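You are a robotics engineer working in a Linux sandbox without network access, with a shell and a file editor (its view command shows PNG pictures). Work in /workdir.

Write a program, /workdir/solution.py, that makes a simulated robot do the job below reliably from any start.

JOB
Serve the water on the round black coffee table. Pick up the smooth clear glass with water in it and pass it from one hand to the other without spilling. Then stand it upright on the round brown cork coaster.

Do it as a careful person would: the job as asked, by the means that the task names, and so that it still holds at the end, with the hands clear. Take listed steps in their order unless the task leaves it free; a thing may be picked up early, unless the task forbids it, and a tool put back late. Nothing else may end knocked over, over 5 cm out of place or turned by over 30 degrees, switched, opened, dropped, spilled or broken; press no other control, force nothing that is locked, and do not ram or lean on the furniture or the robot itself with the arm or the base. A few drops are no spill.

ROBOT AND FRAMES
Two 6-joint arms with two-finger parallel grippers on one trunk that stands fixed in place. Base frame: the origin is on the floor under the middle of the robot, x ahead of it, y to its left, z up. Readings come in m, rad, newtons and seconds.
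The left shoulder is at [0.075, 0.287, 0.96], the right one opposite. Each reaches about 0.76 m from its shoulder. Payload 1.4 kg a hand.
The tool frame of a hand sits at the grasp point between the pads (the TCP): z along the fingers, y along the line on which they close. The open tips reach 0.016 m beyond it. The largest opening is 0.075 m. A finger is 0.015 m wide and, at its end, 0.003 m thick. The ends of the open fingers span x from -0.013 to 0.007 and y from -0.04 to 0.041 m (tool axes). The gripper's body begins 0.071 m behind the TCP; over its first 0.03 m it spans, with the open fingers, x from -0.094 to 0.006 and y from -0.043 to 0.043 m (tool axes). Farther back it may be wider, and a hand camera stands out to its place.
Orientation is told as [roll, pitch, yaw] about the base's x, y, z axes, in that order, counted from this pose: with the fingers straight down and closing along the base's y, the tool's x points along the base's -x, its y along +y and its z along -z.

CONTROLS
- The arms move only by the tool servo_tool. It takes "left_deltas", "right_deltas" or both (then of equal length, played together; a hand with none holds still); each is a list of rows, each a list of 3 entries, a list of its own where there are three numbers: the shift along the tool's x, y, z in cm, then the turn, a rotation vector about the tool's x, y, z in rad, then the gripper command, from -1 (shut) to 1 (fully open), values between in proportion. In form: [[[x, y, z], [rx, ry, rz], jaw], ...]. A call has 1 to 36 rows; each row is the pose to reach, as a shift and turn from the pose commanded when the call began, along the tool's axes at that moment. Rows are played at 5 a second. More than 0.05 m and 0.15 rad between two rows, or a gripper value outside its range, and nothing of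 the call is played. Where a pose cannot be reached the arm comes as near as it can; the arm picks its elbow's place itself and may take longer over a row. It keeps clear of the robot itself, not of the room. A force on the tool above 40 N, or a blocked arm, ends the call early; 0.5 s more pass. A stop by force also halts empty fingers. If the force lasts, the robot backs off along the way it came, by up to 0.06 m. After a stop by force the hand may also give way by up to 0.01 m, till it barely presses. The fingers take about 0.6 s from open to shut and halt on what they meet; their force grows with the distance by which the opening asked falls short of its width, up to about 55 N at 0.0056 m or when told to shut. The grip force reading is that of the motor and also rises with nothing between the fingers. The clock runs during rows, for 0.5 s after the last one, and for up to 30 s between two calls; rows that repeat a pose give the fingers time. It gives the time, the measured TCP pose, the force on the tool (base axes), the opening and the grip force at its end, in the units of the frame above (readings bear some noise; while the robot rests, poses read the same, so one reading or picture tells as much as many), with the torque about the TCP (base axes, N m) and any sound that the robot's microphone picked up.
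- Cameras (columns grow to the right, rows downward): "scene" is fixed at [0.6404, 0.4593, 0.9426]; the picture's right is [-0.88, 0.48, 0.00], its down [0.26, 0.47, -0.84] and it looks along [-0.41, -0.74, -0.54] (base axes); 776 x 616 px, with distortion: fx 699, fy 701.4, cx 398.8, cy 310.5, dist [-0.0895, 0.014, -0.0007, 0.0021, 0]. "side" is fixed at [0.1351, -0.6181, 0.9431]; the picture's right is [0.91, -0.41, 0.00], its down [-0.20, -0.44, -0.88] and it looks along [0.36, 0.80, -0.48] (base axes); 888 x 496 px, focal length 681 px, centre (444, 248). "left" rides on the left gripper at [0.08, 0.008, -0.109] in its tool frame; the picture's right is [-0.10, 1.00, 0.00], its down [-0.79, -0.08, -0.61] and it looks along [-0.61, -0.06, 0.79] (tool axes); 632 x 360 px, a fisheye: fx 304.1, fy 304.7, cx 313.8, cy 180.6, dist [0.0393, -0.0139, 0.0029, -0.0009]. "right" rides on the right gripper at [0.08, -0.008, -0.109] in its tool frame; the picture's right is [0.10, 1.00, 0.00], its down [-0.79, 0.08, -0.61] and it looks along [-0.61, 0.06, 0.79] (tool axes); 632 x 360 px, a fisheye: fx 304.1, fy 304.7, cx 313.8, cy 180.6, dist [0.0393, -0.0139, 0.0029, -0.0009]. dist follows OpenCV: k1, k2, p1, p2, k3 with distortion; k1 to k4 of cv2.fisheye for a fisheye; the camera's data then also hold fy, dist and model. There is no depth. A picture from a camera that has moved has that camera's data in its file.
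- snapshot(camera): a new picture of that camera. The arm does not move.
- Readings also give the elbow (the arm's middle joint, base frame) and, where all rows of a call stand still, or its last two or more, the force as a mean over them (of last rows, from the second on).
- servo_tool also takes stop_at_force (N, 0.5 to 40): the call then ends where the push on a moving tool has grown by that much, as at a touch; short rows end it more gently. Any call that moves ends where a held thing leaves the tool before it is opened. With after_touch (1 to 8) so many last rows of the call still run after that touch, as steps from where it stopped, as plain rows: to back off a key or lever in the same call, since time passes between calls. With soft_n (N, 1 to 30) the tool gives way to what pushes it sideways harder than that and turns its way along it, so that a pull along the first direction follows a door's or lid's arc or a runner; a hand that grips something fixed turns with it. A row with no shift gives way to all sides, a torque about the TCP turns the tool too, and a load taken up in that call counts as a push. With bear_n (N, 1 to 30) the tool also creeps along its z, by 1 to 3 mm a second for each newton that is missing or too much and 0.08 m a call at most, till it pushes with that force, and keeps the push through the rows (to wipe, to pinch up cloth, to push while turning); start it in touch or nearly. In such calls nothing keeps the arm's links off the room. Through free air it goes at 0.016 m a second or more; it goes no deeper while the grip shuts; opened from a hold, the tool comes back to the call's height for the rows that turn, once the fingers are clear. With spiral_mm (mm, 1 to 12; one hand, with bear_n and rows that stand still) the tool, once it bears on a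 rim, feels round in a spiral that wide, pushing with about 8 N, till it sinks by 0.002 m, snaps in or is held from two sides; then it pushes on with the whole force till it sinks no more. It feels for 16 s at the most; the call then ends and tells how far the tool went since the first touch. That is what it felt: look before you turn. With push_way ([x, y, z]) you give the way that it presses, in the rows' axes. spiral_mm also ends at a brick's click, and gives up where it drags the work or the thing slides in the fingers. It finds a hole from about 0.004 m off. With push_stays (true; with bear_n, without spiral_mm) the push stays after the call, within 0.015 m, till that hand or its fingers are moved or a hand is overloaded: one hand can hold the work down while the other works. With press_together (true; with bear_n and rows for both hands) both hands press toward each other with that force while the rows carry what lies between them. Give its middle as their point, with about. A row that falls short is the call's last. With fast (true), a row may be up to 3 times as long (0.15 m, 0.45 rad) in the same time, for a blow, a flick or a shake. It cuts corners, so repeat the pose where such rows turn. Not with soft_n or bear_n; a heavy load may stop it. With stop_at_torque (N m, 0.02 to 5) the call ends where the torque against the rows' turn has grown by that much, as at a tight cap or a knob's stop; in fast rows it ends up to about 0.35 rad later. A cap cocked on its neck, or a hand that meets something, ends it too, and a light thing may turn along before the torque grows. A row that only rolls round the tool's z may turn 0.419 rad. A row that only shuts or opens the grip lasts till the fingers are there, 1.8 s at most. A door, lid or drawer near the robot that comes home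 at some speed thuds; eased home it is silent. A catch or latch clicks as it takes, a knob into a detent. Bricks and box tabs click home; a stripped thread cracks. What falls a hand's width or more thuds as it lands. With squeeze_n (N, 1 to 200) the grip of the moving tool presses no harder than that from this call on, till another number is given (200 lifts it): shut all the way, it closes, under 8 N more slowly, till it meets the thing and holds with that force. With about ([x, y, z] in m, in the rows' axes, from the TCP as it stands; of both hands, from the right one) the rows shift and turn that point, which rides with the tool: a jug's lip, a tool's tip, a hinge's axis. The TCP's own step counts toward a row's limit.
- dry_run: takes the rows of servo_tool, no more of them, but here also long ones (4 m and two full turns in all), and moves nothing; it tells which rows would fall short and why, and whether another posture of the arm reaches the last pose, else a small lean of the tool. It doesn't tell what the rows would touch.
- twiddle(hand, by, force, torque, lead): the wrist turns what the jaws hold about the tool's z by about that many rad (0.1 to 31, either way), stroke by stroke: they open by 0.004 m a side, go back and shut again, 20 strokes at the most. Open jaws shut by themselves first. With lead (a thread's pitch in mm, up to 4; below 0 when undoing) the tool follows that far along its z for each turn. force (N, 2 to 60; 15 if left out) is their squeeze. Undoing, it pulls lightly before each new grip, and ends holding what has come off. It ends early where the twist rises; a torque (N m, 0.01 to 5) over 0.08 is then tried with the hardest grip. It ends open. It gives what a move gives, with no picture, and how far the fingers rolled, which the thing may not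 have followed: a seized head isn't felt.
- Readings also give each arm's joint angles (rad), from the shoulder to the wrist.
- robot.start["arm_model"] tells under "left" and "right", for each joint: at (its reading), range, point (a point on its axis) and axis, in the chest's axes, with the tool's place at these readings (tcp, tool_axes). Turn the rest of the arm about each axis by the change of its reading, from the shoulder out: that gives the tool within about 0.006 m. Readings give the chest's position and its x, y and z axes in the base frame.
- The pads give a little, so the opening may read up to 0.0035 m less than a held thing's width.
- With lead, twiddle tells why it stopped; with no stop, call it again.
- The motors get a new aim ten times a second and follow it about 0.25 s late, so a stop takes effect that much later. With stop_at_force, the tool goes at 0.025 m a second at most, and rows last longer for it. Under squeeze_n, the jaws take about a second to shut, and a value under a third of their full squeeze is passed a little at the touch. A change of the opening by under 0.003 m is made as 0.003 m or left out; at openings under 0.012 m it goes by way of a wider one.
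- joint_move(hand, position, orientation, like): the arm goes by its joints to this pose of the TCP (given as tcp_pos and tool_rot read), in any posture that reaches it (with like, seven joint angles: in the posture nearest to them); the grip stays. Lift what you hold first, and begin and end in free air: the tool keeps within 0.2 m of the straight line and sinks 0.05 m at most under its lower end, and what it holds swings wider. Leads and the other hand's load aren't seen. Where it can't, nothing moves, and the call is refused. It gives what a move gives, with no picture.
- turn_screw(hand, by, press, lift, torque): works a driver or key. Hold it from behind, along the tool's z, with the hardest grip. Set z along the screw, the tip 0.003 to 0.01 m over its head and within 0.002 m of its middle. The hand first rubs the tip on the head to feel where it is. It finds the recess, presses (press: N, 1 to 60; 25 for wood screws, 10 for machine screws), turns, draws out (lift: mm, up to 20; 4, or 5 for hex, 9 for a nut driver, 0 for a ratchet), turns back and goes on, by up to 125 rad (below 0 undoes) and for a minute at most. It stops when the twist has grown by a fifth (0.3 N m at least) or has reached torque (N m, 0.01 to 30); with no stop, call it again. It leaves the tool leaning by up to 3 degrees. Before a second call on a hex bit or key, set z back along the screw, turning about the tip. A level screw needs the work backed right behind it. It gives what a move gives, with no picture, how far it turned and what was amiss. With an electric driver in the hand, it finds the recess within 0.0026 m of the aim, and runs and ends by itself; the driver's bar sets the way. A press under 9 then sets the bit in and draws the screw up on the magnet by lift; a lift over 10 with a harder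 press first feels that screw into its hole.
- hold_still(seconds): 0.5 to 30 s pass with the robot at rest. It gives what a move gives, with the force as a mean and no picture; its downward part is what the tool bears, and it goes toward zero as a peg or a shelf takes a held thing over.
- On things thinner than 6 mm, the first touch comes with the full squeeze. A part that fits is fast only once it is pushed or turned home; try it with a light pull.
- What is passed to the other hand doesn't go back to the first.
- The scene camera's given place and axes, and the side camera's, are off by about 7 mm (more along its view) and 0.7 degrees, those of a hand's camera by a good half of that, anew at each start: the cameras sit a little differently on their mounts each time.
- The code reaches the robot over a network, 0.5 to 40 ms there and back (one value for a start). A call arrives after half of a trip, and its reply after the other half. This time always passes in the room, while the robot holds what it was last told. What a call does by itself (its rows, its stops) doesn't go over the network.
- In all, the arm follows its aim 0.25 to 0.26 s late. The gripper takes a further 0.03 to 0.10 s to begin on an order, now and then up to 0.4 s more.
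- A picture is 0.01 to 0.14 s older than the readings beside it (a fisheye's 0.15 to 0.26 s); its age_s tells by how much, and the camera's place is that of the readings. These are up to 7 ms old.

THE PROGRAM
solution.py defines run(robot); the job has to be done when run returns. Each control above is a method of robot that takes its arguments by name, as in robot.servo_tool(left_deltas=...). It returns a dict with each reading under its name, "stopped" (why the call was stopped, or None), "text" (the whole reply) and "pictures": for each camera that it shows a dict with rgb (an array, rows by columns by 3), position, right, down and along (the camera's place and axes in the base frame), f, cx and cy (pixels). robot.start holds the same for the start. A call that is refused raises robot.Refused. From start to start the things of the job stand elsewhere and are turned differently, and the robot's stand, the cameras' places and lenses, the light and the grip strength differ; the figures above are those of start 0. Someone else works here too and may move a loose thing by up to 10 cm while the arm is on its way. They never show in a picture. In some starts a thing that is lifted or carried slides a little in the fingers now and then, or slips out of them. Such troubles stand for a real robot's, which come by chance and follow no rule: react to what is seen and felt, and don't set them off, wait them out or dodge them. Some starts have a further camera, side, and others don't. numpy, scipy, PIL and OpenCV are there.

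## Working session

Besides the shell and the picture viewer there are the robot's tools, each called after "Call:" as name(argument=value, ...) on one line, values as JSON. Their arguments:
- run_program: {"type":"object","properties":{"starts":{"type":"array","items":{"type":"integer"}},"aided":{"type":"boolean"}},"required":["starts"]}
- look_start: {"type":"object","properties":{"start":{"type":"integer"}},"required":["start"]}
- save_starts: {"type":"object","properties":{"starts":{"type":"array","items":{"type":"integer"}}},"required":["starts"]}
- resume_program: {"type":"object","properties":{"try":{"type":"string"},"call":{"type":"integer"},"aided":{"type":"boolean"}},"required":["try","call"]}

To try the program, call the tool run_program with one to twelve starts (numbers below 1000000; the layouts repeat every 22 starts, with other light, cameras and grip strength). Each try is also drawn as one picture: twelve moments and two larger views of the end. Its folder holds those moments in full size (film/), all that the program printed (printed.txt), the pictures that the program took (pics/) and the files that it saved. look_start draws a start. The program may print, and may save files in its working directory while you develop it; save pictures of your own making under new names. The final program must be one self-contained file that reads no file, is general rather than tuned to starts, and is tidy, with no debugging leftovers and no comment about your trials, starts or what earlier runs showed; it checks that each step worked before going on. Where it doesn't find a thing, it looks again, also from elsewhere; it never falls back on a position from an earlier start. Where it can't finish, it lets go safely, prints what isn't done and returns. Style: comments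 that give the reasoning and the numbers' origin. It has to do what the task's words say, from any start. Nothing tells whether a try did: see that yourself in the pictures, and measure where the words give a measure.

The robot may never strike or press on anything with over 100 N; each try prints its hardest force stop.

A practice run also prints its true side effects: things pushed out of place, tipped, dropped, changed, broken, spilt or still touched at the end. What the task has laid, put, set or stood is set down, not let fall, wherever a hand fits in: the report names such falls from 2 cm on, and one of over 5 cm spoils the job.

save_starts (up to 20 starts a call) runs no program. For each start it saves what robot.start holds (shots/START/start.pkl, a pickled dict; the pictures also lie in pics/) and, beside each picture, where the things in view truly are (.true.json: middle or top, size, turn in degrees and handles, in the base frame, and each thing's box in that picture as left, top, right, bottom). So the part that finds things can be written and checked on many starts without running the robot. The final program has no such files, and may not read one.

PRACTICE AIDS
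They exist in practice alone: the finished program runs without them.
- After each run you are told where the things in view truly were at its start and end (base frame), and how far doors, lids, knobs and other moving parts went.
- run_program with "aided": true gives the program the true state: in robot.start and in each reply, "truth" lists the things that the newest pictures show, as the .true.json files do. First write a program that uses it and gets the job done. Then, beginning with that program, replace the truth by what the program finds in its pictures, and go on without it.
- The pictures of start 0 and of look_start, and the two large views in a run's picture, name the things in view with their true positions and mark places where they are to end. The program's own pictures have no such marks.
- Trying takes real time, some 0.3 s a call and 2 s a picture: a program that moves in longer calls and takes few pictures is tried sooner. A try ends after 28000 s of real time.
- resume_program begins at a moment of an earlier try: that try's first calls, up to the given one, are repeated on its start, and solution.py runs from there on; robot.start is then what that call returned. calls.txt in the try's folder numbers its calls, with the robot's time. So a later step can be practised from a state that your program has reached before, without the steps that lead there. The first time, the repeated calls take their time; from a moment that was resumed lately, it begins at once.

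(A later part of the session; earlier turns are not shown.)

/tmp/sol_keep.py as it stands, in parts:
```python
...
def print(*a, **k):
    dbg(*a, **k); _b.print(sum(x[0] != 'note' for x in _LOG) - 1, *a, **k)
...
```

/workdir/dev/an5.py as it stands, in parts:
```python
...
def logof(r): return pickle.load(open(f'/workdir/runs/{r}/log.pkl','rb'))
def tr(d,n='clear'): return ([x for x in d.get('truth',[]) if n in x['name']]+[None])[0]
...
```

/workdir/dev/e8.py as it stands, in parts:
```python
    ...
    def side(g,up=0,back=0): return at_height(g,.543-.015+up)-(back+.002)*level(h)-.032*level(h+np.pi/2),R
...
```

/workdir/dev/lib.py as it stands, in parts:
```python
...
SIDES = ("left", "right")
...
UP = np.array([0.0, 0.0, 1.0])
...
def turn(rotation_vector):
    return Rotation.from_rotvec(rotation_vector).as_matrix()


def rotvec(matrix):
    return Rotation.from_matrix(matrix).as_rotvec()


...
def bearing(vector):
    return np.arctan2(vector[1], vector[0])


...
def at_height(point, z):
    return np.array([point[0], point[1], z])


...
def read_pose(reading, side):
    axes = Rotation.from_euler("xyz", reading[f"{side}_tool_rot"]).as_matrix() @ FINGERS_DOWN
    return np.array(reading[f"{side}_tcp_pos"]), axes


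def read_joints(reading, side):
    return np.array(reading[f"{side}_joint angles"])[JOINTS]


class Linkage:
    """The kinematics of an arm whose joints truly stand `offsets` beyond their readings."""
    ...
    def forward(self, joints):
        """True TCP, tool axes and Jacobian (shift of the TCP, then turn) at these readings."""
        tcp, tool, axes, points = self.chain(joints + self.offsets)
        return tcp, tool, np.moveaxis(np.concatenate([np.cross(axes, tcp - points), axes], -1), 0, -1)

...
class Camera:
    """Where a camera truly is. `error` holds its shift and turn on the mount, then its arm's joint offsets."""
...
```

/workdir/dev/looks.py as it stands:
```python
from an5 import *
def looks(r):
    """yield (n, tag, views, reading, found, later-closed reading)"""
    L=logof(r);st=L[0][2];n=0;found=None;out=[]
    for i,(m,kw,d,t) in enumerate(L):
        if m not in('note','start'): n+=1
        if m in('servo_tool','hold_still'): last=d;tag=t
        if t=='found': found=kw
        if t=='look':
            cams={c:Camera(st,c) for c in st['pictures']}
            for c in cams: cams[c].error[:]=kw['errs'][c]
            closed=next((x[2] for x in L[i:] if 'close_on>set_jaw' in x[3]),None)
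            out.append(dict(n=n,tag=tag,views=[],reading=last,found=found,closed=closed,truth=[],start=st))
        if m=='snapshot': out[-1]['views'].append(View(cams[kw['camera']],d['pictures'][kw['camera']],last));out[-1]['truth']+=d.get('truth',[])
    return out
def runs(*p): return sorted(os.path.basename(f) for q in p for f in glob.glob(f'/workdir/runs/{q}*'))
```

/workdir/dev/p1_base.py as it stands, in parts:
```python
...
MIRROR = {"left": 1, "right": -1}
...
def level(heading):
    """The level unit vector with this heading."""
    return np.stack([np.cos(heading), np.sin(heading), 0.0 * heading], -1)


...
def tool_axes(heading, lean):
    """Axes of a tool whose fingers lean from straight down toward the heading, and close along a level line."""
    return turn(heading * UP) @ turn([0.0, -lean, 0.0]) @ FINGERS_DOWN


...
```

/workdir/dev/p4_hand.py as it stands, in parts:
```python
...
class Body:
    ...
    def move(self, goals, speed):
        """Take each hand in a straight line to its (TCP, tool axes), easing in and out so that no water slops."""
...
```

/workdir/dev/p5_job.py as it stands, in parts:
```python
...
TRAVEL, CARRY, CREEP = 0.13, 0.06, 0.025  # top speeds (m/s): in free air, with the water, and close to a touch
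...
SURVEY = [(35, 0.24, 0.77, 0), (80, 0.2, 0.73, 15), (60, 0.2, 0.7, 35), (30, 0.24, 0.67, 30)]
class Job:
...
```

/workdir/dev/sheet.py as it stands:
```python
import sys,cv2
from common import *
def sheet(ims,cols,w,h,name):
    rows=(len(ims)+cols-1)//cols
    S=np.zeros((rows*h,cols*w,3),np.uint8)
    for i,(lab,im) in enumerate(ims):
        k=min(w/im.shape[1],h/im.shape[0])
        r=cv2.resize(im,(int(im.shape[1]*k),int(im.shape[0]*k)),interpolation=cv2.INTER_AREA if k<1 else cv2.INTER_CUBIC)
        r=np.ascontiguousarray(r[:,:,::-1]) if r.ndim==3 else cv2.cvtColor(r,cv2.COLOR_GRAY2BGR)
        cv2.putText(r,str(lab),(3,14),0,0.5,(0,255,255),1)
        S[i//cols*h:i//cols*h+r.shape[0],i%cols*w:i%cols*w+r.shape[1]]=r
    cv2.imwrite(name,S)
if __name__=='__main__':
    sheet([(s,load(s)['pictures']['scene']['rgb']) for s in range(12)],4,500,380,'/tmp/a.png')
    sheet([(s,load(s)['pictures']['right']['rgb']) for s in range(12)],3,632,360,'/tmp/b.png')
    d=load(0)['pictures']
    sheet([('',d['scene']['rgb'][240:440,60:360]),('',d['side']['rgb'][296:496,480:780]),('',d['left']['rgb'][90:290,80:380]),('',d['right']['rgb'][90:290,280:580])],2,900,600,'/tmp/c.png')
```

View /tmp/a.png

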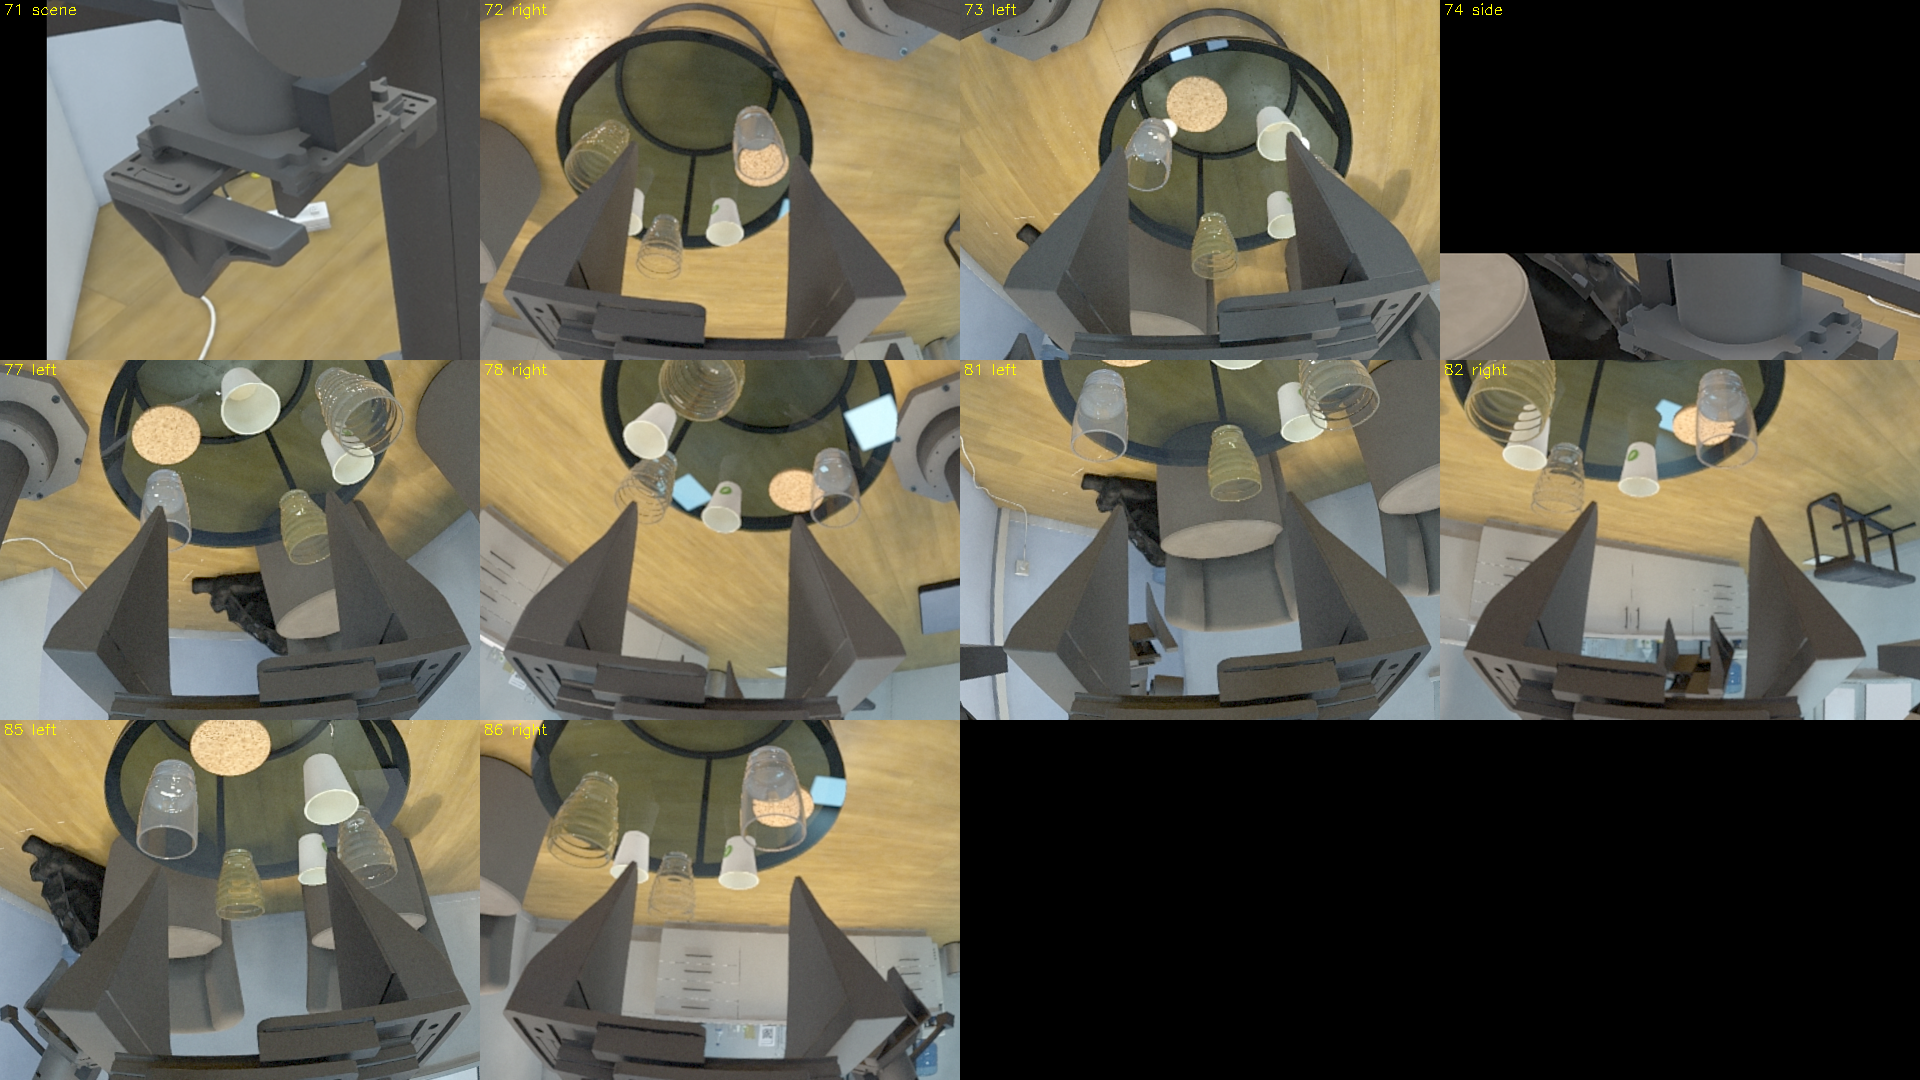

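```bash
cd /workdir/dev; cat > t_fk.py <<'E'
from an5 import *
np.set_printoptions(formatter={'float':'{:5.1f}'.format},linewidth=250)
r=sys.argv[1];lo,hi=map(int,sys.argv[2:4]);L=logof(r);st=L[0][2];n=0
K={s:Linkage(st,s,np.zeros(6)) for s in SIDES}
for m,kw,d,t in L:
    if m not in('note','start'): n+=1
    if m in('servo_tool','hold_still','snapshot') and lo<=n<=hi:
        o='%3d %-10s %6.1f'%(n,m,d.get('clock',0))
        if 'left_tcp_pos' in d:
            for s in SIDES:
                q=read_joints(d,s);p,R=read_pose(d,s);P,Q,_=K[s].forward(q)
                o+=' |%s %s %s %s'%(s[0],np.degrees(q),1000*(p-P),np.degrees(rotvec(R@Q.T)))
            last=d
        elif kw['camera'] in SIDES:
            s=kw['camera'];c=Camera(st,s);p,R=read_pose(last,s);D=d['pictures'][s]
            o+=' %s %s'%(s,1000*(np.array(D['position'])-p-R@c.position))
        print(o)
E
python t_fk.py 018_start229 69 86; python t_fk.py 018_start229 172 189
```

```text
 69 servo_tool   88.5 |l [ 24.4  50.5  75.3  51.2  90.3 -30.8] [ -0.2   0.1  -0.4] [ -0.0   0.0   0.1] |r [ 16.0  45.9  86.3  51.3  90.9 -27.1] [  0.3   0.2   0.3] [ -0.0   0.0  -0.1]
 70 hold_still   89.5 |l [ 24.4  50.5  75.3  51.2  90.3 -30.8] [ -0.1   0.1  -0.4] [ -0.0   0.0   0.1] |r [ 16.0  45.9  86.2  51.3  90.9 -27.1] [ -0.4  -0.0  -0.0] [ -0.1   0.1  -0.1]
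 71 snapshot      0.0
 72 snapshot      0.0 right [ -0.3  -0.8   0.1]
 73 snapshot      0.0 left [ -0.7   0.6   0.2]
 74 snapshot      0.0
 75 servo_tool   92.7 |l [ 15.4  82.4  23.5  60.6  75.9 -83.8] [ -0.0   0.7  -0.4] [ -0.0   0.0   0.0] |r [  6.0  87.7  16.5  78.2  76.3 -81.8] [ -0.0   0.6   0.3] [ -0.0   0.0   0.1]
 76 hold_still   93.7 |l [ 15.4  82.4  22.7  60.6  75.9 -83.8] [  0.1   0.7  -0.5] [ -0.0   0.1   0.0] |r [  6.0  87.2  16.7  77.2  76.3 -81.8] [ -0.5   0.5  -0.5] [ -0.0   0.2   0.1]
 77 snapshot      0.0 left [ -0.6   1.1  -0.1]
 78 snapshot      0.0 right [ -0.1  -1.5  -0.3]
 79 servo_tool   95.9 |l [ 11.1  63.8  67.7  30.6  58.3 -65.0] [ -0.1  -0.1   0.4] [ -0.1  -0.0   0.0] |r [  1.5  56.7  83.0  27.6  58.8 -62.7] [  0.4  -0.1  -0.0] [  0.0  -0.0   0.0]
 80 hold_still   96.9 |l [ 11.1  63.8  67.9  30.7  58.3 -65.0] [ -0.0   0.0   0.2] [ -0.1  -0.1   0.0] |r [  1.5  57.4  82.7  28.4  58.8 -62.7] [  0.3  -0.2   0.5] [  0.0  -0.1  -0.0]
 81 snapshot      0.0 left [ -0.8   0.5   0.2]
 82 snapshot      0.0 right [ -0.1  -0.9  -0.8]
 83 servo_tool   99.4 |l [ 20.7  46.7 116.7 -12.3  76.2 -26.3] [  0.0  -0.2   0.0] [ -0.0  -0.1  -0.0] |r [ 11.9  46.1 123.4 -12.3  76.9 -23.0] [  0.4  -0.0   0.3] [  0.0   0.0  -0.0]
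 84 hold_still  100.4 |l [ 20.7  46.7 116.7 -12.3  76.2 -26.3] [  0.0  -0.3   0.1] [  0.0  -0.1  -0.1] |r [ 11.9  46.1 123.4 -12.3  76.9 -23.0] [  0.4   0.1   0.4] [  0.0   0.0  -0.0]
 85 snapshot      0.0 left [ -0.4   0.1  -0.1]
 86 snapshot      0.0 right [ -0.5  -0.7  -0.8]
172 servo_tool  213.9 |l [ 27.5  52.5  80.9  43.9  90.8 -20.7] [  0.1   0.2  -0.3] [ -0.1  -0.0  -0.0] |r [ 19.2  48.3  91.5  43.6  90.7 -17.0] [  0.4   0.4   0.3] [  0.0  -0.0  -0.0]
173 hold_still  214.9 |l [ 27.5  52.5  80.9  43.9  90.8 -20.7] [  0.2   0.1  -0.2] [ -0.1  -0.0  -0.0] |r [ 19.2  48.3  91.5  43.6  90.7 -17.0] [  0.4   0.4   0.3] [  0.0  -0.0  -0.0]
174 snapshot      0.0
175 snapshot      0.0 right [ -0.3  -0.5   0.1]
176 snapshot      0.0 left [ -0.7   0.4  -0.0]
177 snapshot      0.0
178 servo_tool  218.2 |l [ 16.0  85.5  21.7  60.8  76.5 -76.5] [  0.2  -0.1   0.3] [ -0.0   0.0  -0.1] |r [  6.7  78.5  38.0  62.8  76.2 -73.8] [ -0.2  -0.2  -0.2] [ -0.1   0.1  -0.1]
179 hold_still  219.2 |l [ 15.9  86.1  21.9  61.6  76.5 -76.6] [ -0.0   0.1  -0.3] [ -0.1   0.1  -0.0] |r [  6.7  78.5  38.5  62.7  76.2 -73.8] [ -0.3  -0.2   0.3] [ -0.1   0.1  -0.1]
180 snapshot      0.0 left [ -0.8   1.0   0.0]
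181 snapshot      0.0 right [  0.0  -1.4  -0.5]
182 servo_tool  221.4 |l [ 13.0  62.7  81.9  13.4  61.1 -55.2] [  0.3   0.3  -0.1] [  0.0  -0.1  -0.0] |r [  3.6  59.5  93.9  12.3  61.1 -52.7] [ -0.4  -0.3  -0.1] [  0.1   0.2  -0.1]
183 hold_still  222.4 |l [ 13.0  62.7  82.4  13.4  61.2 -55.2] [  0.0  -0.2   0.3] [ -0.1  -0.1   0.0] |r [  3.6  59.5  93.9  12.4  61.1 -52.6] [ -0.1  -0.4  -0.1] [  0.0   0.0   0.0]
184 snapshot      0.0 left [ -0.6   0.5  -0.3]
185 snapshot      0.0 right [ -0.1  -0.8  -0.6]
186 servo_tool  225.0 |l [ 26.0  52.5 119.7 -23.4  82.2 -15.2] [  0.0   0.4   0.1] [ -0.1  -0.1   0.0] |r [ 17.8  52.9 126.1 -24.6  82.7 -11.0] [ -0.3  -0.3  -0.3] [ -0.0   0.1  -0.1]
187 hold_still  226.0 |l [ 26.0  52.5 119.8 -23.5  82.2 -15.2] [  0.2   0.3   0.0] [  0.0   0.0   0.0] |r [ 17.8  52.9 126.1 -24.6  82.7 -11.0] [ -0.3  -0.3  -0.3] [ -0.0   0.1  -0.1]
188 snapshot      0.0 left [ -0.3   0.2  -0.1]
189 snapshot      0.0 right [ -0.2  -0.4  -0.8]
```

```bash
cd /workdir/dev; cat > t_lat2.py <<'E'
from looks import *
np.set_printoptions(formatter={'float':'{:5.1f}'.format},linewidth=250)
for r in runs('012','013','014','016','018'):
    L=logof(r);off=None;n=0;side=''
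    for m,kw,d,t in L:
        if m in('servo_tool','hold_still'): last=d;tag=t
        if t=='print' and kw['text'].startswith('sideways'): side=kw['text'].strip()
        if t=='found' and off is None: off=at_height(kw['C']-tr(L[0][2],'coaster')['centre'],0)
        if t=='state' and 'pick_up>shift_weight' in tag and tr(last):
            s='right';K=Linkage(L[0][2],s,kw[s]['err'][6:]);q=read_joints(last,s);p,R,_=K.forward(q);h=bearing(R[:,1])-np.pi/2
            rel=1000*(tr(last)['centre']+off-p)@turn(h*UP);raw=1000*(np.array(tr(last)['centre'])-read_pose(last,s)[0])@turn(h*UP)
            print(r[4:],'rel',rel,'raw',raw,'off',1000*off[:2],'q',np.degrees(q),'o',np.degrees(kw[s]['err'][6:]),side[8:])
E
python t_lat2.py
```

```text
start0 rel [ 16.6  -2.4 -17.7] raw [ 12.6  -2.0 -22.5] off [  2.6  -2.6] q [ -7.2 104.6  93.0 -74.4  35.8 -30.2] o [ -0.5   0.2  -0.4   1.2   1.3   2.2] 
start109 rel [  6.8   7.1 -21.0] raw [  7.4   4.6  -7.4] off [  0.3   0.7] q [  3.4 107.3  84.8 -72.7  47.5 -21.6] o [ -0.3  -1.7   2.6  -3.0  -0.3   2.1] 
start6 rel [ 12.0  -2.4 -18.3] raw [ 10.4  -2.0 -31.7] off [ -6.4   1.8] q [ -4.1 104.4  96.0 -79.0  33.8 -33.8] o [  0.6   0.4  -0.4   3.0   3.0   5.4] 
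start102 rel [  0.7   3.4 -22.7] raw [  7.1   1.7 -22.9] off [ -7.7   0.3] q [ 29.1 114.3  52.5 -58.0  88.5   2.2] o [  0.9  -0.2   0.3   0.3   1.7  -2.3] 
start102 rel [ 14.4   8.5 -13.9] raw [ 17.0  -0.3 -17.8] off [ -7.7   0.3] q [ 26.7 109.6  66.1 -61.1  52.9 -12.7] o [  0.4   0.1  -0.2   0.5   1.6  -2.1] 
start104 rel [  8.1   2.2 -22.0] raw [ 11.1  -3.9 -29.0] off [ -8.1   1.9] q [ 21.2 113.7  54.0 -60.2  90.2   1.9] o [  0.2  -0.1   0.3   1.8   0.9  -1.4] 
start105 rel [ 13.6  -1.3 -18.2] raw [ 10.1  -3.1 -20.4] off [ -1.8   2.1] q [ 22.6 104.6  94.7 -76.0  37.6 -26.8] o [ -0.2   0.3  -0.2   0.5  -0.3  -1.4] 
start107 rel [  7.6   0.3 -18.9] raw [  1.8   1.2  -9.6] off [ 12.0   0.5] q [ 24.2 112.1  60.8 -59.9  71.1  -7.6] o [ -0.8  -0.3   0.2  -2.1  -1.2   0.0] 
start108 rel [  6.7  -1.9 -20.4] raw [  7.5  -3.5 -16.9] off [ -2.4   1.3] q [ 38.9 108.3  71.0 -62.7 129.6  19.8] o [  0.7  -0.7   0.7   0.3   1.6  -1.4] 
start108 rel [  0.2  -0.2 -22.9] raw [  3.3  -3.3 -20.4] off [ -2.4   1.3] q [ 39.6 108.5  70.1 -64.1 125.6  17.5] o [  0.3  -0.4   0.2   0.4   1.5  -1.8] 
start110 rel [ 11.3  -2.7 -18.2] raw [  6.8  -1.4 -24.1] off [  1.4   0.6] q [ -6.5 104.3  93.5 -75.2  37.1 -29.8] o [ -0.1   0.5  -0.6   1.0   1.2   2.6] 
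start13 rel [  3.8   1.9 -21.4] raw [  4.0  -0.8 -12.5] off [ -1.3   1.9] q [ 43.1 110.5  65.6 -61.8  60.3 -12.8] o [ -0.0  -1.2   1.8  -1.9  -0.2   0.7] 
start14 rel [  1.1   2.7 -22.6] raw [  9.5   1.6 -21.4] off [ -8.8  -1.4] q [ 29.0 114.1  53.0 -57.8  88.0   2.2] o [  0.9  -0.6   0.8   0.2   1.9  -2.1] 
start18 rel [ 12.8  -6.8 -18.6] raw [ 10.2 -11.9 -23.2] off [ -7.3  -0.2] q [ 14.6 103.3 110.0 -69.8  23.6 -47.8] o [ -0.2   0.1   0.0   2.1   0.5  -4.8] 
start3 rel [  7.3  -2.6 -18.9] raw [  6.8  -6.7 -23.5] off [ -3.8  -1.0] q [  7.8 105.1  85.7 -71.2  40.8 -21.2] o [ -0.1   0.1   0.0   1.1   1.0  -2.7] 
start105 rel [ 10.6  -1.5 -19.1] raw [  7.7  -4.0 -21.3] off [ -2.9   1.2] q [ 22.8 104.5  94.8 -76.1  37.7 -26.7] o [ -0.2   0.2  -0.0   0.5  -0.3  -1.4]  1.7 0.44
start107 rel [  6.5  -0.3 -20.6] raw [  1.6   0.9 -11.0] off [ 11.7   0.1] q [ 24.3 111.7  61.2 -59.9  71.2  -7.4] o [ -0.9  -0.4   0.3  -2.1  -1.2  -0.1]  1.0 0.5
start200 rel [  6.0   8.4 -18.1] raw [ 14.9   1.6  -3.8] off [ -0.1   2.0] q [  8.8 107.6  95.2 -74.8  33.2 -30.5] o [  1.7  -2.3   2.5  -3.4   2.7   0.8]  -10.3 0.41
start201 rel [  2.8  -2.7 -20.0] raw [  4.3  -7.1 -23.9] off [ -3.8  -1.6] q [  7.7 105.3  85.4 -71.5  40.5 -20.9] o [  0.1  -0.0   0.0   1.1   1.1  -2.4]  0.1 0.44
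start201 rel [  2.8  -2.7 -20.4] raw [  4.5  -7.0 -24.6] off [ -3.8  -1.6] q [  7.7 105.4  84.7 -71.3  40.8 -20.7] o [  0.1  -0.0   0.0   1.1   1.1  -2.4]  0.6 0.44
start202 rel [  4.3  -5.7 -24.1] raw [ -2.7  -5.9 -34.7] off [ -0.2   0.8] q [ 13.8 105.7  76.8 -68.2  46.6 -21.4] o [ -0.6   0.7  -1.2   3.3  -0.2   1.1]  1.2 0.47
start203 rel [  6.9  -0.1 -22.1] raw [  1.2  -8.4 -35.3] off [ -7.9  -0.2] q [  6.3 105.5  82.5 -75.3  49.2 -16.6] o [ -1.3   0.5  -0.8   4.2  -0.9  -2.0]  2.4 0.51
start203 rel [  6.3  -0.1 -21.4] raw [ -0.1  -9.0 -34.9] off [ -7.9  -0.2] q [  7.1 105.7  80.4 -73.4  50.1 -16.4] o [ -1.3   0.5  -0.8   4.2  -0.9  -2.0]  -0.5 0.51
start204 rel [  6.3  -4.6 -18.7] raw [  5.4  -2.2 -31.5] off [ -6.4   0.0] q [ -4.7 102.8  94.3 -70.2  29.0 -40.6] o [  0.5   0.3  -0.1   3.0   3.0   5.3]  2.0 0.46
start205 rel [  0.7   4.9 -22.6] raw [  9.9   0.3 -11.5] off [ -1.9   1.4] q [  5.4 110.0  67.7 -61.6  52.0 -11.5] o [  1.2  -1.5   1.7  -2.1   1.8  -3.9]  -2.1 0.5
start206 rel [  5.4   4.5 -17.7] raw [  8.4   3.9  -5.6] off [  6.5   1.6] q [  8.9 106.8  90.5 -74.2  42.5 -22.7] o [  0.8  -1.2   1.4  -3.5   1.5   0.2]  -2.2 0.48
start207 rel [  8.1   7.8 -18.1] raw [ 12.9   2.6   4.3] off [ -1.4   3.0] q [ 12.7 109.0  81.4 -69.1  47.4 -17.3] o [  0.3  -2.9   4.0  -4.3  -0.9  -2.8]  -7.4 0.4
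start208 rel [  1.7  -4.1 -20.3] raw [  5.3  -0.3 -16.5] off [ 10.2  -2.9] q [ 26.0 105.2  89.7 -71.8  38.3 -25.7] o [  0.2  -0.4   0.4  -1.8   2.1   0.5]  1.7 0.38
start209 rel [  3.7  -1.4 -19.4] raw [  2.7   0.7 -12.1] off [  3.5  -1.3] q [ 21.7 108.8  71.7 -64.3  54.4 -16.9] o [ -0.5  -0.9   1.4  -1.7  -0.6   1.4]  -4.5 0.4
start203 rel [  6.3  -0.8 -21.9] raw [  0.1  -8.1 -35.6] off [ -8.1  -0.2] q [  6.4 105.4  82.5 -75.0  49.4 -16.9] o [ -1.2   0.4  -0.7   4.1  -0.9  -1.7]  1.5
start203 rel [ 11.1  -1.9 -21.6] raw [  4.6  -9.0 -33.1] off [ -8.1  -0.2] q [  8.9 104.9  80.1 -68.3  42.5 -22.5] o [ -1.2   0.4  -0.7   4.1  -0.9  -1.7]  1.0
start203 rel [  8.0  -4.0 -20.0] raw [  0.6 -10.8 -31.7] off [ -8.1  -0.2] q [ 13.1 105.0  82.4 -70.6  41.9 -22.7] o [ -1.2   0.4  -0.7   4.1  -0.9  -1.7]  1.9
start210 rel [  4.2  -0.5 -22.5] raw [  3.4  -2.3 -30.4] off [ -1.6  -0.3] q [ 17.1 111.4  58.9 -59.5  56.8 -14.5] o [  0.5   0.6  -0.6   1.4   3.0   2.5]  3.0
start211 rel [  1.8   3.2 -20.8] raw [  3.7  -0.7 -10.5] off [ -3.1   2.3] q [ 43.1 111.1  64.6 -61.5  60.3 -12.9] o [  0.1  -1.3   2.0  -2.2  -0.2   1.4]  -0.0
start211 rel [  4.4   5.0 -19.7] raw [  5.5   0.9  -9.9] off [ -3.1   2.3] q [ 40.7 110.4  65.5 -59.3  53.5 -17.0] o [  0.1  -1.3   2.0  -2.2  -0.2   1.4]  -3.8
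start211 rel [  6.7   2.3 -18.9] raw [  9.6  -0.2  -8.3] off [ -3.1   2.3] q [ 49.6 113.0  58.8 -59.0  71.0  -8.4] o [  0.1  -1.3   2.0  -2.2  -0.2   1.4]  -5.9
start211 rel [  4.7   0.3 -19.9] raw [  7.2  -1.7 -10.2] off [ -3.1   2.3] q [ 52.1 113.5  57.7 -59.6  78.2  -5.7] o [  0.1  -1.3   2.0  -2.2  -0.2   1.4]  -2.9
start211 rel [  3.1   3.3 -20.8] raw [  4.9   0.1 -10.6] off [ -3.1   2.3] q [ 48.7 112.1  61.5 -60.6  65.7 -10.6] o [  0.1  -1.3   2.0  -2.2  -0.2   1.4]  0.3
start212 rel [  2.5   2.6 -20.3] raw [  8.0   1.3 -20.4] off [ -7.0  -0.1] q [ 29.0 115.0  51.2 -57.0  88.2   1.7] o [  0.9  -0.4   0.5   0.4   1.9  -2.1]  -1.0
start213 rel [  5.8  -5.2 -21.9] raw [  6.9  -4.6 -37.7] off [  1.6  -3.6] q [ -7.6 103.1  90.4 -73.0  33.0 -26.7] o [  1.1   1.1  -1.5   2.8   4.8  -0.9]  3.0
start214 rel [  4.4   0.8 -18.3] raw [  6.1  -5.5 -26.8] off [ -8.1   1.8] q [ 17.9 114.3  52.5 -58.4  78.0  -2.4] o [  0.3   0.1  -0.0   1.9   1.0  -1.5]  0.1
start215 rel [  5.8  -0.3 -20.2] raw [  1.9  -3.5 -22.0] off [ -2.7   3.1] q [ 23.1 104.6  95.0 -77.1  38.2 -26.1] o [ -0.1   0.1  -0.1   0.7  -0.3  -1.5]  2.4
start216 rel [  5.3  -7.4 -21.3] raw [  1.7 -12.3 -25.9] off [ -6.6   1.1] q [ 15.4 103.4 110.7 -72.4  23.9 -46.8] o [ -0.0   0.1  -0.0   1.9   0.6  -4.4]  6.0
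start217 rel [  5.4  -0.5 -20.7] raw [ -0.6   0.8 -10.8] off [ 12.2   3.1] q [ 24.4 112.2  60.1 -59.3  71.5  -7.6] o [ -0.6  -0.4  -0.0  -1.8  -1.1   0.1]  0.9
start218 rel [  3.7  -1.3 -20.7] raw [  7.1  -3.8 -21.8] off [ -3.2  -1.8] q [ 17.7 108.1  73.7 -68.0  53.9 -13.1] o [  0.4  -0.4   0.7   0.2   1.5  -1.3]  0.2
start219 rel [  6.5   7.3 -20.9] raw [  4.9   4.7  -7.8] off [  2.4   4.0] q [  1.9 107.0  81.5 -66.1  41.3 -25.5] o [ -0.0  -1.6   2.2  -2.8  -0.4   1.8]  -5.0
start220 rel [  8.8  -3.2 -19.3] raw [  5.3  -1.3 -24.5] off [  1.5  -2.3] q [ -6.4 104.5  93.2 -75.4  36.5 -30.2] o [ -0.4   0.3  -0.3   0.9   1.2   2.7]  0.8
start211 rel [  3.7   3.1 -19.4] raw [  4.6  -0.3  -9.6] off [ -3.0   2.7] q [ 43.1 111.2  64.8 -61.8  60.4 -13.1] o [  0.1  -1.3   1.9  -2.1  -0.1   1.4]  -0.5
start221 rel [  6.2  -6.8 -21.8] raw [ -5.6  -7.3 -33.8] off [ -1.7   1.1] q [ 25.3 105.5  80.8 -72.7  49.2 -21.6] o [ -1.6   1.0  -1.0   3.0  -1.9   2.2]  7.8
start222 rel [  3.4   5.1 -18.9] raw [ 11.6   2.1  -8.0] off [  2.0   0.7] q [  9.1 106.9  96.0 -75.3  33.4 -30.0] o [  1.8  -1.8   2.0  -3.4   2.8   0.6]  -5.1
start223 rel [  3.0  -1.4 -20.8] raw [  5.0  -6.7 -24.7] off [ -4.5  -2.5] q [  7.8 105.1  85.8 -71.6  40.7 -20.9] o [ -0.1  -0.1   0.1   1.2   0.9  -3.0]  0.2
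start223 rel [  7.8  -0.5 -21.2] raw [  9.8  -6.9 -24.9] off [ -4.5  -2.5] q [  7.2 105.0  86.2 -71.9  40.2 -21.2] o [ -0.1  -0.1   0.1   1.2   0.9  -3.0]  0.2
start224 rel [  2.0  -4.9 -21.7] raw [ -2.6  -6.6 -32.1] off [ -3.1  -0.6] q [ 14.0 105.9  77.2 -68.6  47.3 -21.5] o [ -0.7   0.7  -1.0   3.3  -0.3   1.4]  0.3
start225 rel [  7.6  -0.2 -22.4] raw [  2.1  -8.4 -35.9] off [ -7.7  -1.4] q [  6.3 105.4  82.3 -75.1  49.3 -16.9] o [ -1.3   0.6  -0.8   4.2  -0.9  -2.0]  1.8
start226 rel [  9.6  -2.0 -19.6] raw [ 10.2  -2.1 -32.4] off [ -8.2  -2.3] q [ -4.3 104.0  96.9 -79.0  33.4 -34.5] o [  0.2   0.4  -0.2   3.0   2.9   4.9]  0.3
start226 rel [  5.8  -2.3 -20.8] raw [  5.6  -3.7 -34.2] off [ -8.2  -2.3] q [  9.2 105.5  78.7 -67.9  40.4 -27.7] o [  0.2   0.4  -0.2   3.0   2.9   4.9]  0.5
start227 rel [  1.9   4.9 -20.9] raw [  9.3   0.6 -12.1] off [ -2.7   3.1] q [  5.6 109.9  67.8 -61.8  52.9 -11.2] o [  1.2  -1.1   1.5  -2.1   1.6  -3.8]  -1.9
start227 rel [  4.6   2.0 -19.9] raw [ 11.2  -1.4 -11.4] off [ -2.7   3.1] q [ 18.2 110.7  66.2 -61.8  54.6  -9.7] o [  1.2  -1.1   1.5  -2.1   1.6  -3.8]  -0.2
start228 rel [  5.5   3.7 -18.9] raw [  6.8   3.5  -6.7] off [  8.7   2.7] q [  8.9 106.6  89.9 -73.5  42.2 -22.3] o [  0.8  -1.1   1.3  -3.5   1.5   0.1]  -0.6
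start229 rel [  6.6   8.1 -19.5] raw [ 10.8   1.5   2.4] off [ -1.6   3.1] q [ 13.0 108.8  81.6 -69.4  47.7 -16.5] o [  0.2  -2.9   4.0  -4.4  -1.0  -3.1]  -6.5
start229 rel [  6.3  12.4 -18.2] raw [ 10.0   3.7   1.9] off [ -1.6   3.1] q [ 14.2 109.4  65.8 -45.4  36.2 -27.8] o [  0.2  -2.9   4.0  -4.4  -1.0  -3.1]  -8.9
start230 rel [  2.7  -2.6 -20.9] raw [  6.3   0.6 -15.1] off [  9.0  -1.6] q [ 26.0 105.5  89.7 -72.4  39.1 -25.2] o [  0.4  -0.7   0.7  -1.9   1.9   0.6]  1.3
start233 rel [  2.5   3.8 -20.1] raw [  4.8  -0.3  -9.5] off [ -2.5   0.5] q [ 43.3 110.9  65.2 -61.5  60.7 -13.1] o [ -0.2  -1.6   2.1  -2.1  -0.3   0.9]  -2.5
```

```bash
cd /workdir/dev; cat > e10.py <<'E'

def run(robot):
    import time
    job = Job(robot); body = job.body
    middle = np.clip(job.table, [0.56, -0.04, 0.0], [0.6, 0.04, 0.0])
    for angle, distance, height, lean in SURVEY[:3]:
        goals = {}
        for hand in body.hands:
            heading = bearing(middle) - MIRROR[hand.side] * np.radians(angle + 15)
            goals[hand] = (middle - distance * level(heading) + (height + .02) * UP, tool_axes(heading, np.radians(lean)))
        body.move(goals, TRAVEL)
        print(body.reading['text'][:200].replace('\n', ' '))
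        P = []
        for k in range(14):
            P.append(robot.snapshot(camera='right')['pictures']['right']); time.sleep(.13)
        g = lambda p: np.float32(p['rgb'][:150, 150:480, 0])
        for p in P:
            print(np.round(1000 * (np.array(p['position']) - P[-1]['position']), 1), np.round(np.degrees(np.array(p['along']) - P[-1]['along']), 1), np.round(cv2.phaseCorrelate(g(p), g(P[-1]))[0], 1))
E
cat p1_base.py p2_rims.py p3_fit.py p4_hand.py p5_job.py e10.py wrap.py > ../solution.py
```

```text
(no output)
```

Call:
run_program(starts=[229], aided=true)

```text
start 229: the program ran to its end; ended at 14 s after 45 calls; force stops 0; side effects: none; picture: runs/019_start229/film.png
truly, at the start (base frame, m): used clear glass middle [0.47, -0.092, 0.484], turned -37.0 degrees; coaster middle [0.526, 0.026, 0.428], turned 45.0 degrees; used paper cup middle [0.649, 0.067, 0.464], turned 10.0 degrees; used amber glass middle [0.692, -0.198, 0.486], turned 45.0 degrees
truly, at the end (base frame, m): used clear glass middle [0.47, -0.092, 0.484], turned -37.0 degrees; coaster middle [0.526, 0.026, 0.428], turned 45.0 degrees; used paper cup middle [0.649, 0.067, 0.464], turned 10.0 degrees; used amber glass middle [0.692, -0.198, 0.486], turned 45.0 degrees; used smoked glass middle [0.783, 0.025, 0.486], turned 45.0 degrees; used paper cup middle [0.78, -0.077, 0.464], turned 165.0 degrees
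1 clock: 3.3 left_tcp_pos: [0.4555, 0.1544, 0.788] left_tool_rot: [-0.005, 0.005, -0.941] left_wrist_force: [-4.0, 1.8, -1.8] left_moment: [-0.06, -0.06, 0.03] left_gripper_width: 0.075 left_finger_forc
15 [-0.1 -0.1 -0.1] [-0. -0. -0.] [ 0.1 -0.2]
15 [ 0.   0.  -0.1] [-0. -0. -0.] [ 0.  -0.2]
15 [ 0.   0.  -0.1] [-0. -0. -0.] [ 0.  -0.2]
15 [0. 0. 0.] [-0. -0. -0.] [ 0.  -0.2]
15 [0. 0. 0.] [-0. -0. -0.] [ 0.  -0.1]
15 [0. 0. 0.] [-0. -0. -0.] [ 0.  -0.1]
15 [0. 0. 0.] [-0. -0. -0.] [ 0.  -0.1]
15 [0. 0. 0.] [-0. -0. -0.] [-0.  -0.1]
15 [0. 0. 0.] [-0. -0. -0.] [ 0.  -0.1]
15 [0. 0. 0.] [-0. -0. -0.] [ 0.  -0.1]
15 [0. 0. 0.] [-0. -0.  0.] [ 0. -0.]
15 [0. 0. 0.] [-0. -0.  0.] [-0. -0.]
15 [0. 0. 0.] [ 0. -0.  0.] [-0.  0.]
15 [0. 0. 0.] [0. 0. 0.] [-0. -0.]
16 clock: 8.4 left_tcp_pos: [0.6159, 0.1605, 0.7368] left_tool_rot: [0.157, -0.27, -1.749] left_wrist_force: [-5.8, 1.7, -1.0] left_moment: [0.05, -0.03, 0.06] left_gripper_width: 0.075 left_finger_force
30 [-4.8 -0.9 -5.9] [-0.8 -0.1 -0. ] [-19.8   0.4]
30 [-5.  -0.8 -6.3] [-0.8 -0.1 -0. ] [-33.8   9.6]
30 [-3.4 -0.2 -2.6] [-0.8 -0.1 -0. ] [-38.1  -0.2]
30 [-2.2 -0.4 -0.8] [-0.6 -0.1 -0. ] [-45.3  14.8]
30 [-0.2  0.   0.5] [-0. -0. -0.] [-49.8  15.9]
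30 [-0.2  0.   0.1] [-0. -0. -0.] [-34.    1.3]
30 [-0.2  0.   0. ] [-0. -0. -0.] [-45.6  -0. ]
30 [-0.1  0.   0.2] [-0.  0.  0.] [-24.4  -0. ]
30 [-0.1  0.   0.1] [-0.  0.  0.] [-19.1  -0.3]
30 [-0.1  0.   0.1] [-0.  0.  0.] [-17.7   0.7]
30 [0.  0.  0.1] [-0.  0.  0.] [-13.1   0.4]
30 [0.  0.  0.1] [-0.  0.  0.] [-9.   0.1]
30 [0.  0.  0.1] [0. 0. 0.] [-4.7  0.4]
30 [0. 0. 0.] [0. 0. 0.] [0. 0.]
31 clock: 12.5 left_tcp_pos: [0.566, 0.1545, 0.7228] left_tool_rot: [0.019, -0.609, -1.391] left_wrist_force: [8.2, -0.8, -1.7] left_moment: [0.1, 0.01, 0.0] left_gripper_width: 0.075 left_finger_force: 
45 [4.9 0.3 4.7] [0.4 0.  0.4] [ 0.6 -1.2]
45 [5.6 0.2 4.5] [0.5 0.  0.4] [ 0.1 -1.1]
45 [5.  0.2 4.1] [0.4 0.  0.4] [-0.3 -0.6]
45 [1.5 0.3 0. ] [0.2 0.  0.2] [-0.2 -0.2]
45 [ 0.2 -0.1 -0.3] [ 0. -0.  0.] [0.7 0. ]
45 [0.8 0.1 0. ] [ 0. -0.  0.] [ 0.5 -0.1]
45 [ 0.7  0.1 -0.1] [ 0. -0.  0.] [-0.2 -0.2]
45 [ 0.5  0.  -0.1] [ 0. -0.  0.] [-0.1  0.3]
45 [ 0.4  0.  -0.2] [ 0. -0. -0.] [-0.1  0.8]
45 [ 0.5  0.  -0.1] [ 0. -0. -0.] [0.1 0.2]
45 [ 0.3  0.  -0.2] [ 0. -0. -0.] [0.1 0.1]
45 [ 0.3  0.  -0.2] [ 0. -0. -0.] [0.  0.4]
45 [ 0.3  0.  -0.2] [ 0. -0. -0.] [0.4 0.7]
45 [0. 0. 0.] [0. 0. 0.] [0. 0.]
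45 cpu 1
```

```bash
cd /workdir/dev; python - <<'E'
from an5 import *
L=logof('019_start229');P=[d['pictures']['right']['rgb'] for m,kw,d,t in L if m=='snapshot']
ims=[(str(i),P[i]) for i in (14,20,27,28,34,41)]
d=lambda a,b:np.uint8(np.clip(128+(np.float32(P[a])-P[b]),0,255))
ims+=[('20-27',d(20,27)),('28-41',d(28,41)),('34-41',d(34,41))]
sheet(ims,3,632,360,'/tmp/a.png')
E
```

```text
(no output)
```

View /tmp/a.png

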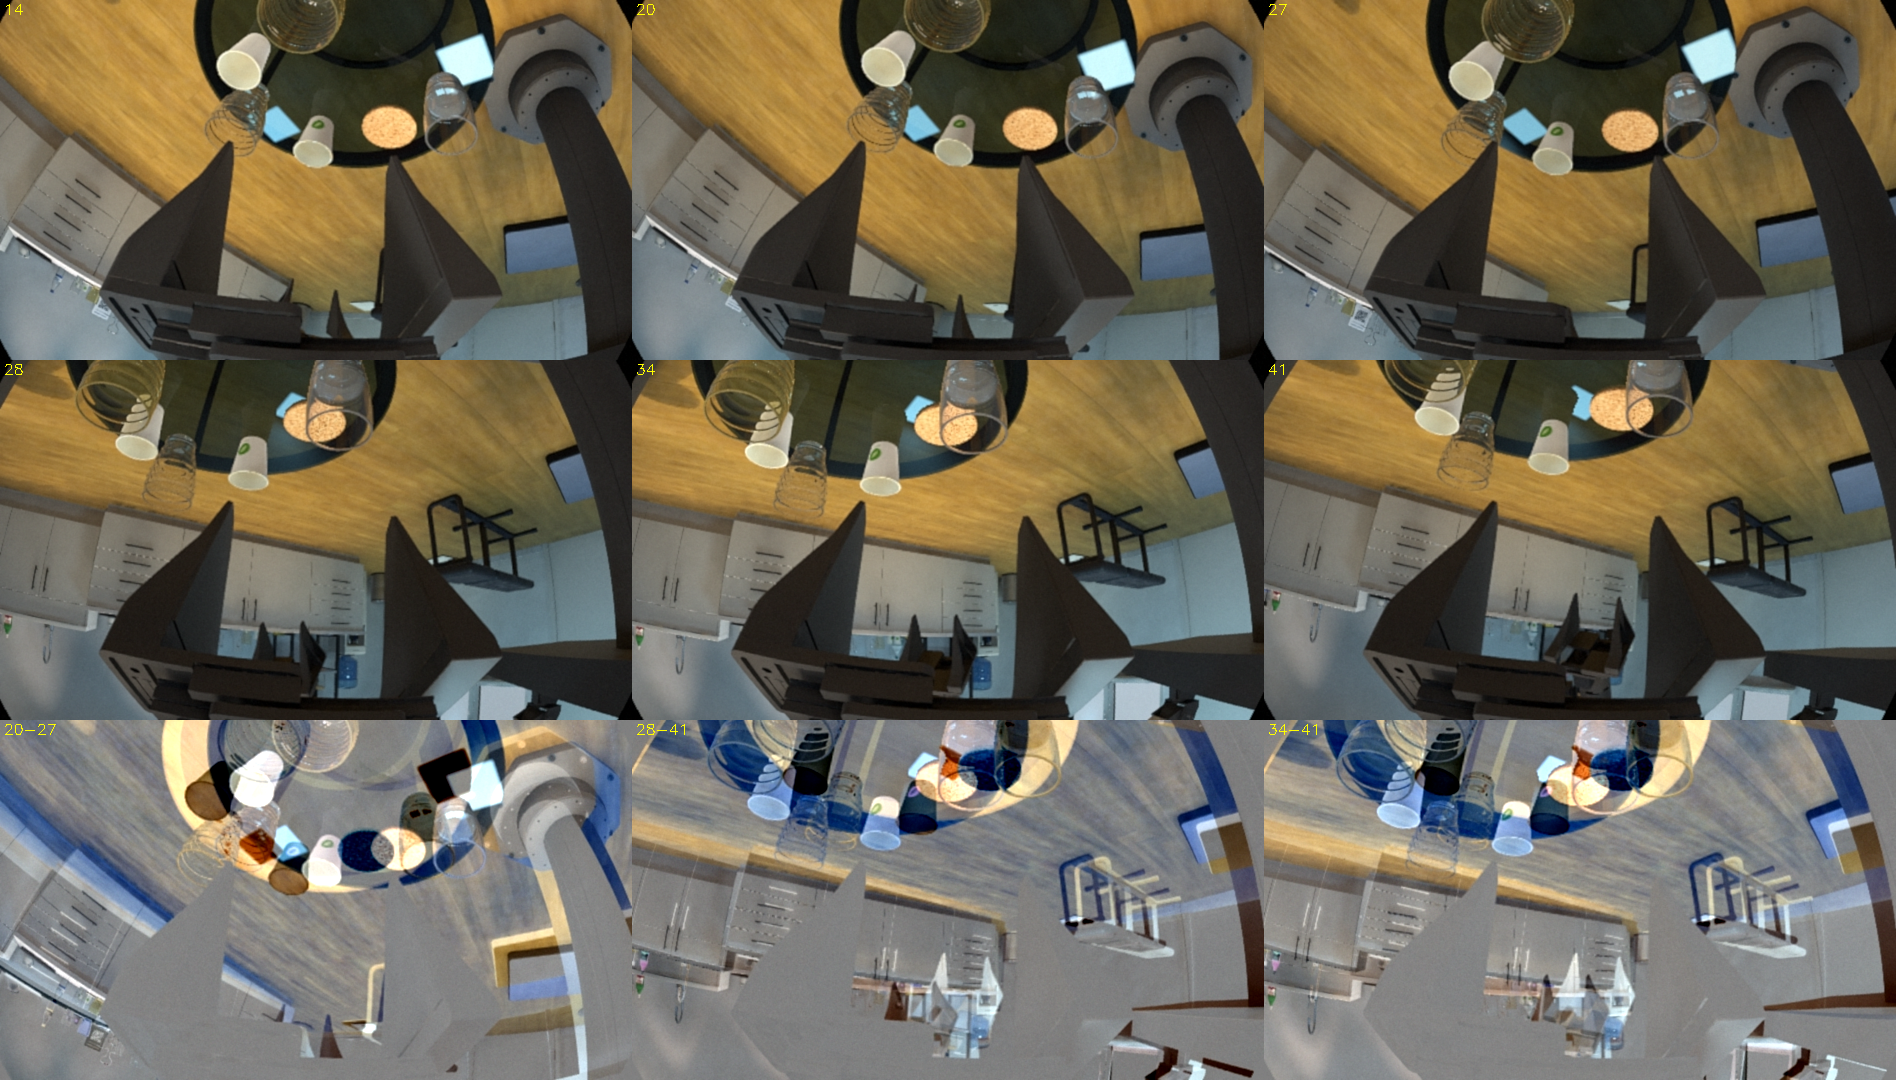

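```bash
cd /workdir/dev; cat > e10.py <<'E'

def run(robot):
    import time
    job = Job(robot); body = job.body
    middle = np.clip(job.table, [0.56, -0.04, 0.0], [0.6, 0.04, 0.0])
    for i, (angle, distance, height, lean) in enumerate(SURVEY[:3]):
        goals = {}
        for hand in body.hands:
            heading = bearing(middle) - MIRROR[hand.side] * np.radians(angle + 15)
            goals[hand] = (middle - distance * level(heading) + (height + .02) * UP, tool_axes(heading, np.radians(lean)))
        body.move(goals, TRAVEL)
        if i == 2:
            time.sleep(1)
            for dt in [0.01] * 6 + [0.05] * 4 + [0.23] * 6 + [1.1] * 6:
                d = robot.snapshot(camera='right'); robot.snapshot(camera='side'); time.sleep(dt)
            print(d['text'], {k: v for k, v in d['pictures']['right'].items() if k != 'rgb'})
E
cat p1_base.py p2_rims.py p3_fit.py p4_hand.py p5_job.py e10.py wrap.py > ../solution.py
```

```text
(no output)
```

Call:
run_program(starts=[229], aided=true)

```text
start 229: the program ran to its end; ended at 17 s after 47 calls; force stops 0; side effects: none; picture: runs/020_start229/film.png
truly, at the start (base frame, m): used clear glass middle [0.47, -0.092, 0.484], turned -37.0 degrees; coaster middle [0.526, 0.026, 0.428], turned 45.0 degrees; used paper cup middle [0.649, 0.067, 0.464], turned 10.0 degrees; used amber glass middle [0.692, -0.198, 0.486], turned 45.0 degrees
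truly, at the end (base frame, m): used clear glass middle [0.47, -0.092, 0.484], turned -37.0 degrees; coaster middle [0.526, 0.026, 0.428], turned 45.0 degrees; used paper cup middle [0.649, 0.067, 0.464], turned 10.0 degrees; used amber glass middle [0.692, -0.198, 0.486], turned 45.0 degrees; used smoked glass middle [0.783, 0.025, 0.486], turned 45.0 degrees; used paper cup middle [0.78, -0.077, 0.464], turned 165.0 degrees
47 taken {'position': array([ 0.5062, -0.3536,  0.7716]), 'right': array([-0.966 ,  0.2463, -0.0785]), 'down': array([-5.000e-04,  3.017e-01,  9.534e-01]), 'along': array([ 0.2586,  0.921 , -0.2914]), 'f': 304.1, 'cx': 313.8, 'cy': 180.6, 'fy': 304.7, 'dist': array([ 0.0393, -0.0139,  0.0029, -0.0009]), 'model': 'fisheye', 'age_s': 0.189}
47 cpu 1
```

```bash
cd /workdir/dev; python - <<'E'
from an5 import *
L=logof('020_start229');T=[l.split()[1] for l in open('../runs/020_start229/calls.txt') if 'snapshot' in l][::2]
P=[d['pictures']['right']['rgb'] for m,kw,d,t in L if m=='snapshot' and kw['camera']=='right']
S=[d['pictures']['side']['rgb'] for m,kw,d,t in L if m=='snapshot' and kw['camera']=='side']
for t,p,s in zip(T,P,S):
    m=(p[:130,...,0]>190)&(p[:130,...,2]>110)&(p[:130,...,2]<170);y,x=np.nonzero(m)
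    print(t,np.median(x),np.median(y),np.abs(np.float32(s)-S[-1]).mean().round(1))
d=lambda a,b:np.uint8(np.clip(128+(np.float32(S[a])-S[b]),0,255))
sheet([('0',S[0]),('last',S[-1]),('0-last',d(0,-1)),('12-last',d(12,-1))],2,888,496,'/tmp/a.png')
E
```

```text
9.5 372.0 42.0 1.6
9.5 374.0 42.0 1.0
9.6 372.0 42.0 1.0
9.6 375.0 42.0 1.0
9.6 373.0 41.0 1.0
9.7 376.0 43.0 1.0
9.7 372.0 43.0 1.0
9.8 372.0 43.0 1.0
9.9 372.0 42.0 1.0
10.0 373.0 43.0 1.0
10.1 372.0 43.0 1.0
10.3 372.0 41.0 1.0
10.6 371.0 41.0 1.0
10.8 372.5 41.0 1.0
11.1 372.0 43.0 1.0
11.4 372.0 43.0 1.0
11.6 372.0 42.0 1.0
12.7 373.0 43.0 0.9
13.9 371.0 42.0 0.9
15.0 371.0 43.0 0.9
16.1 372.0 43.0 0.8
17.3 372.0 42.0 0.0
```

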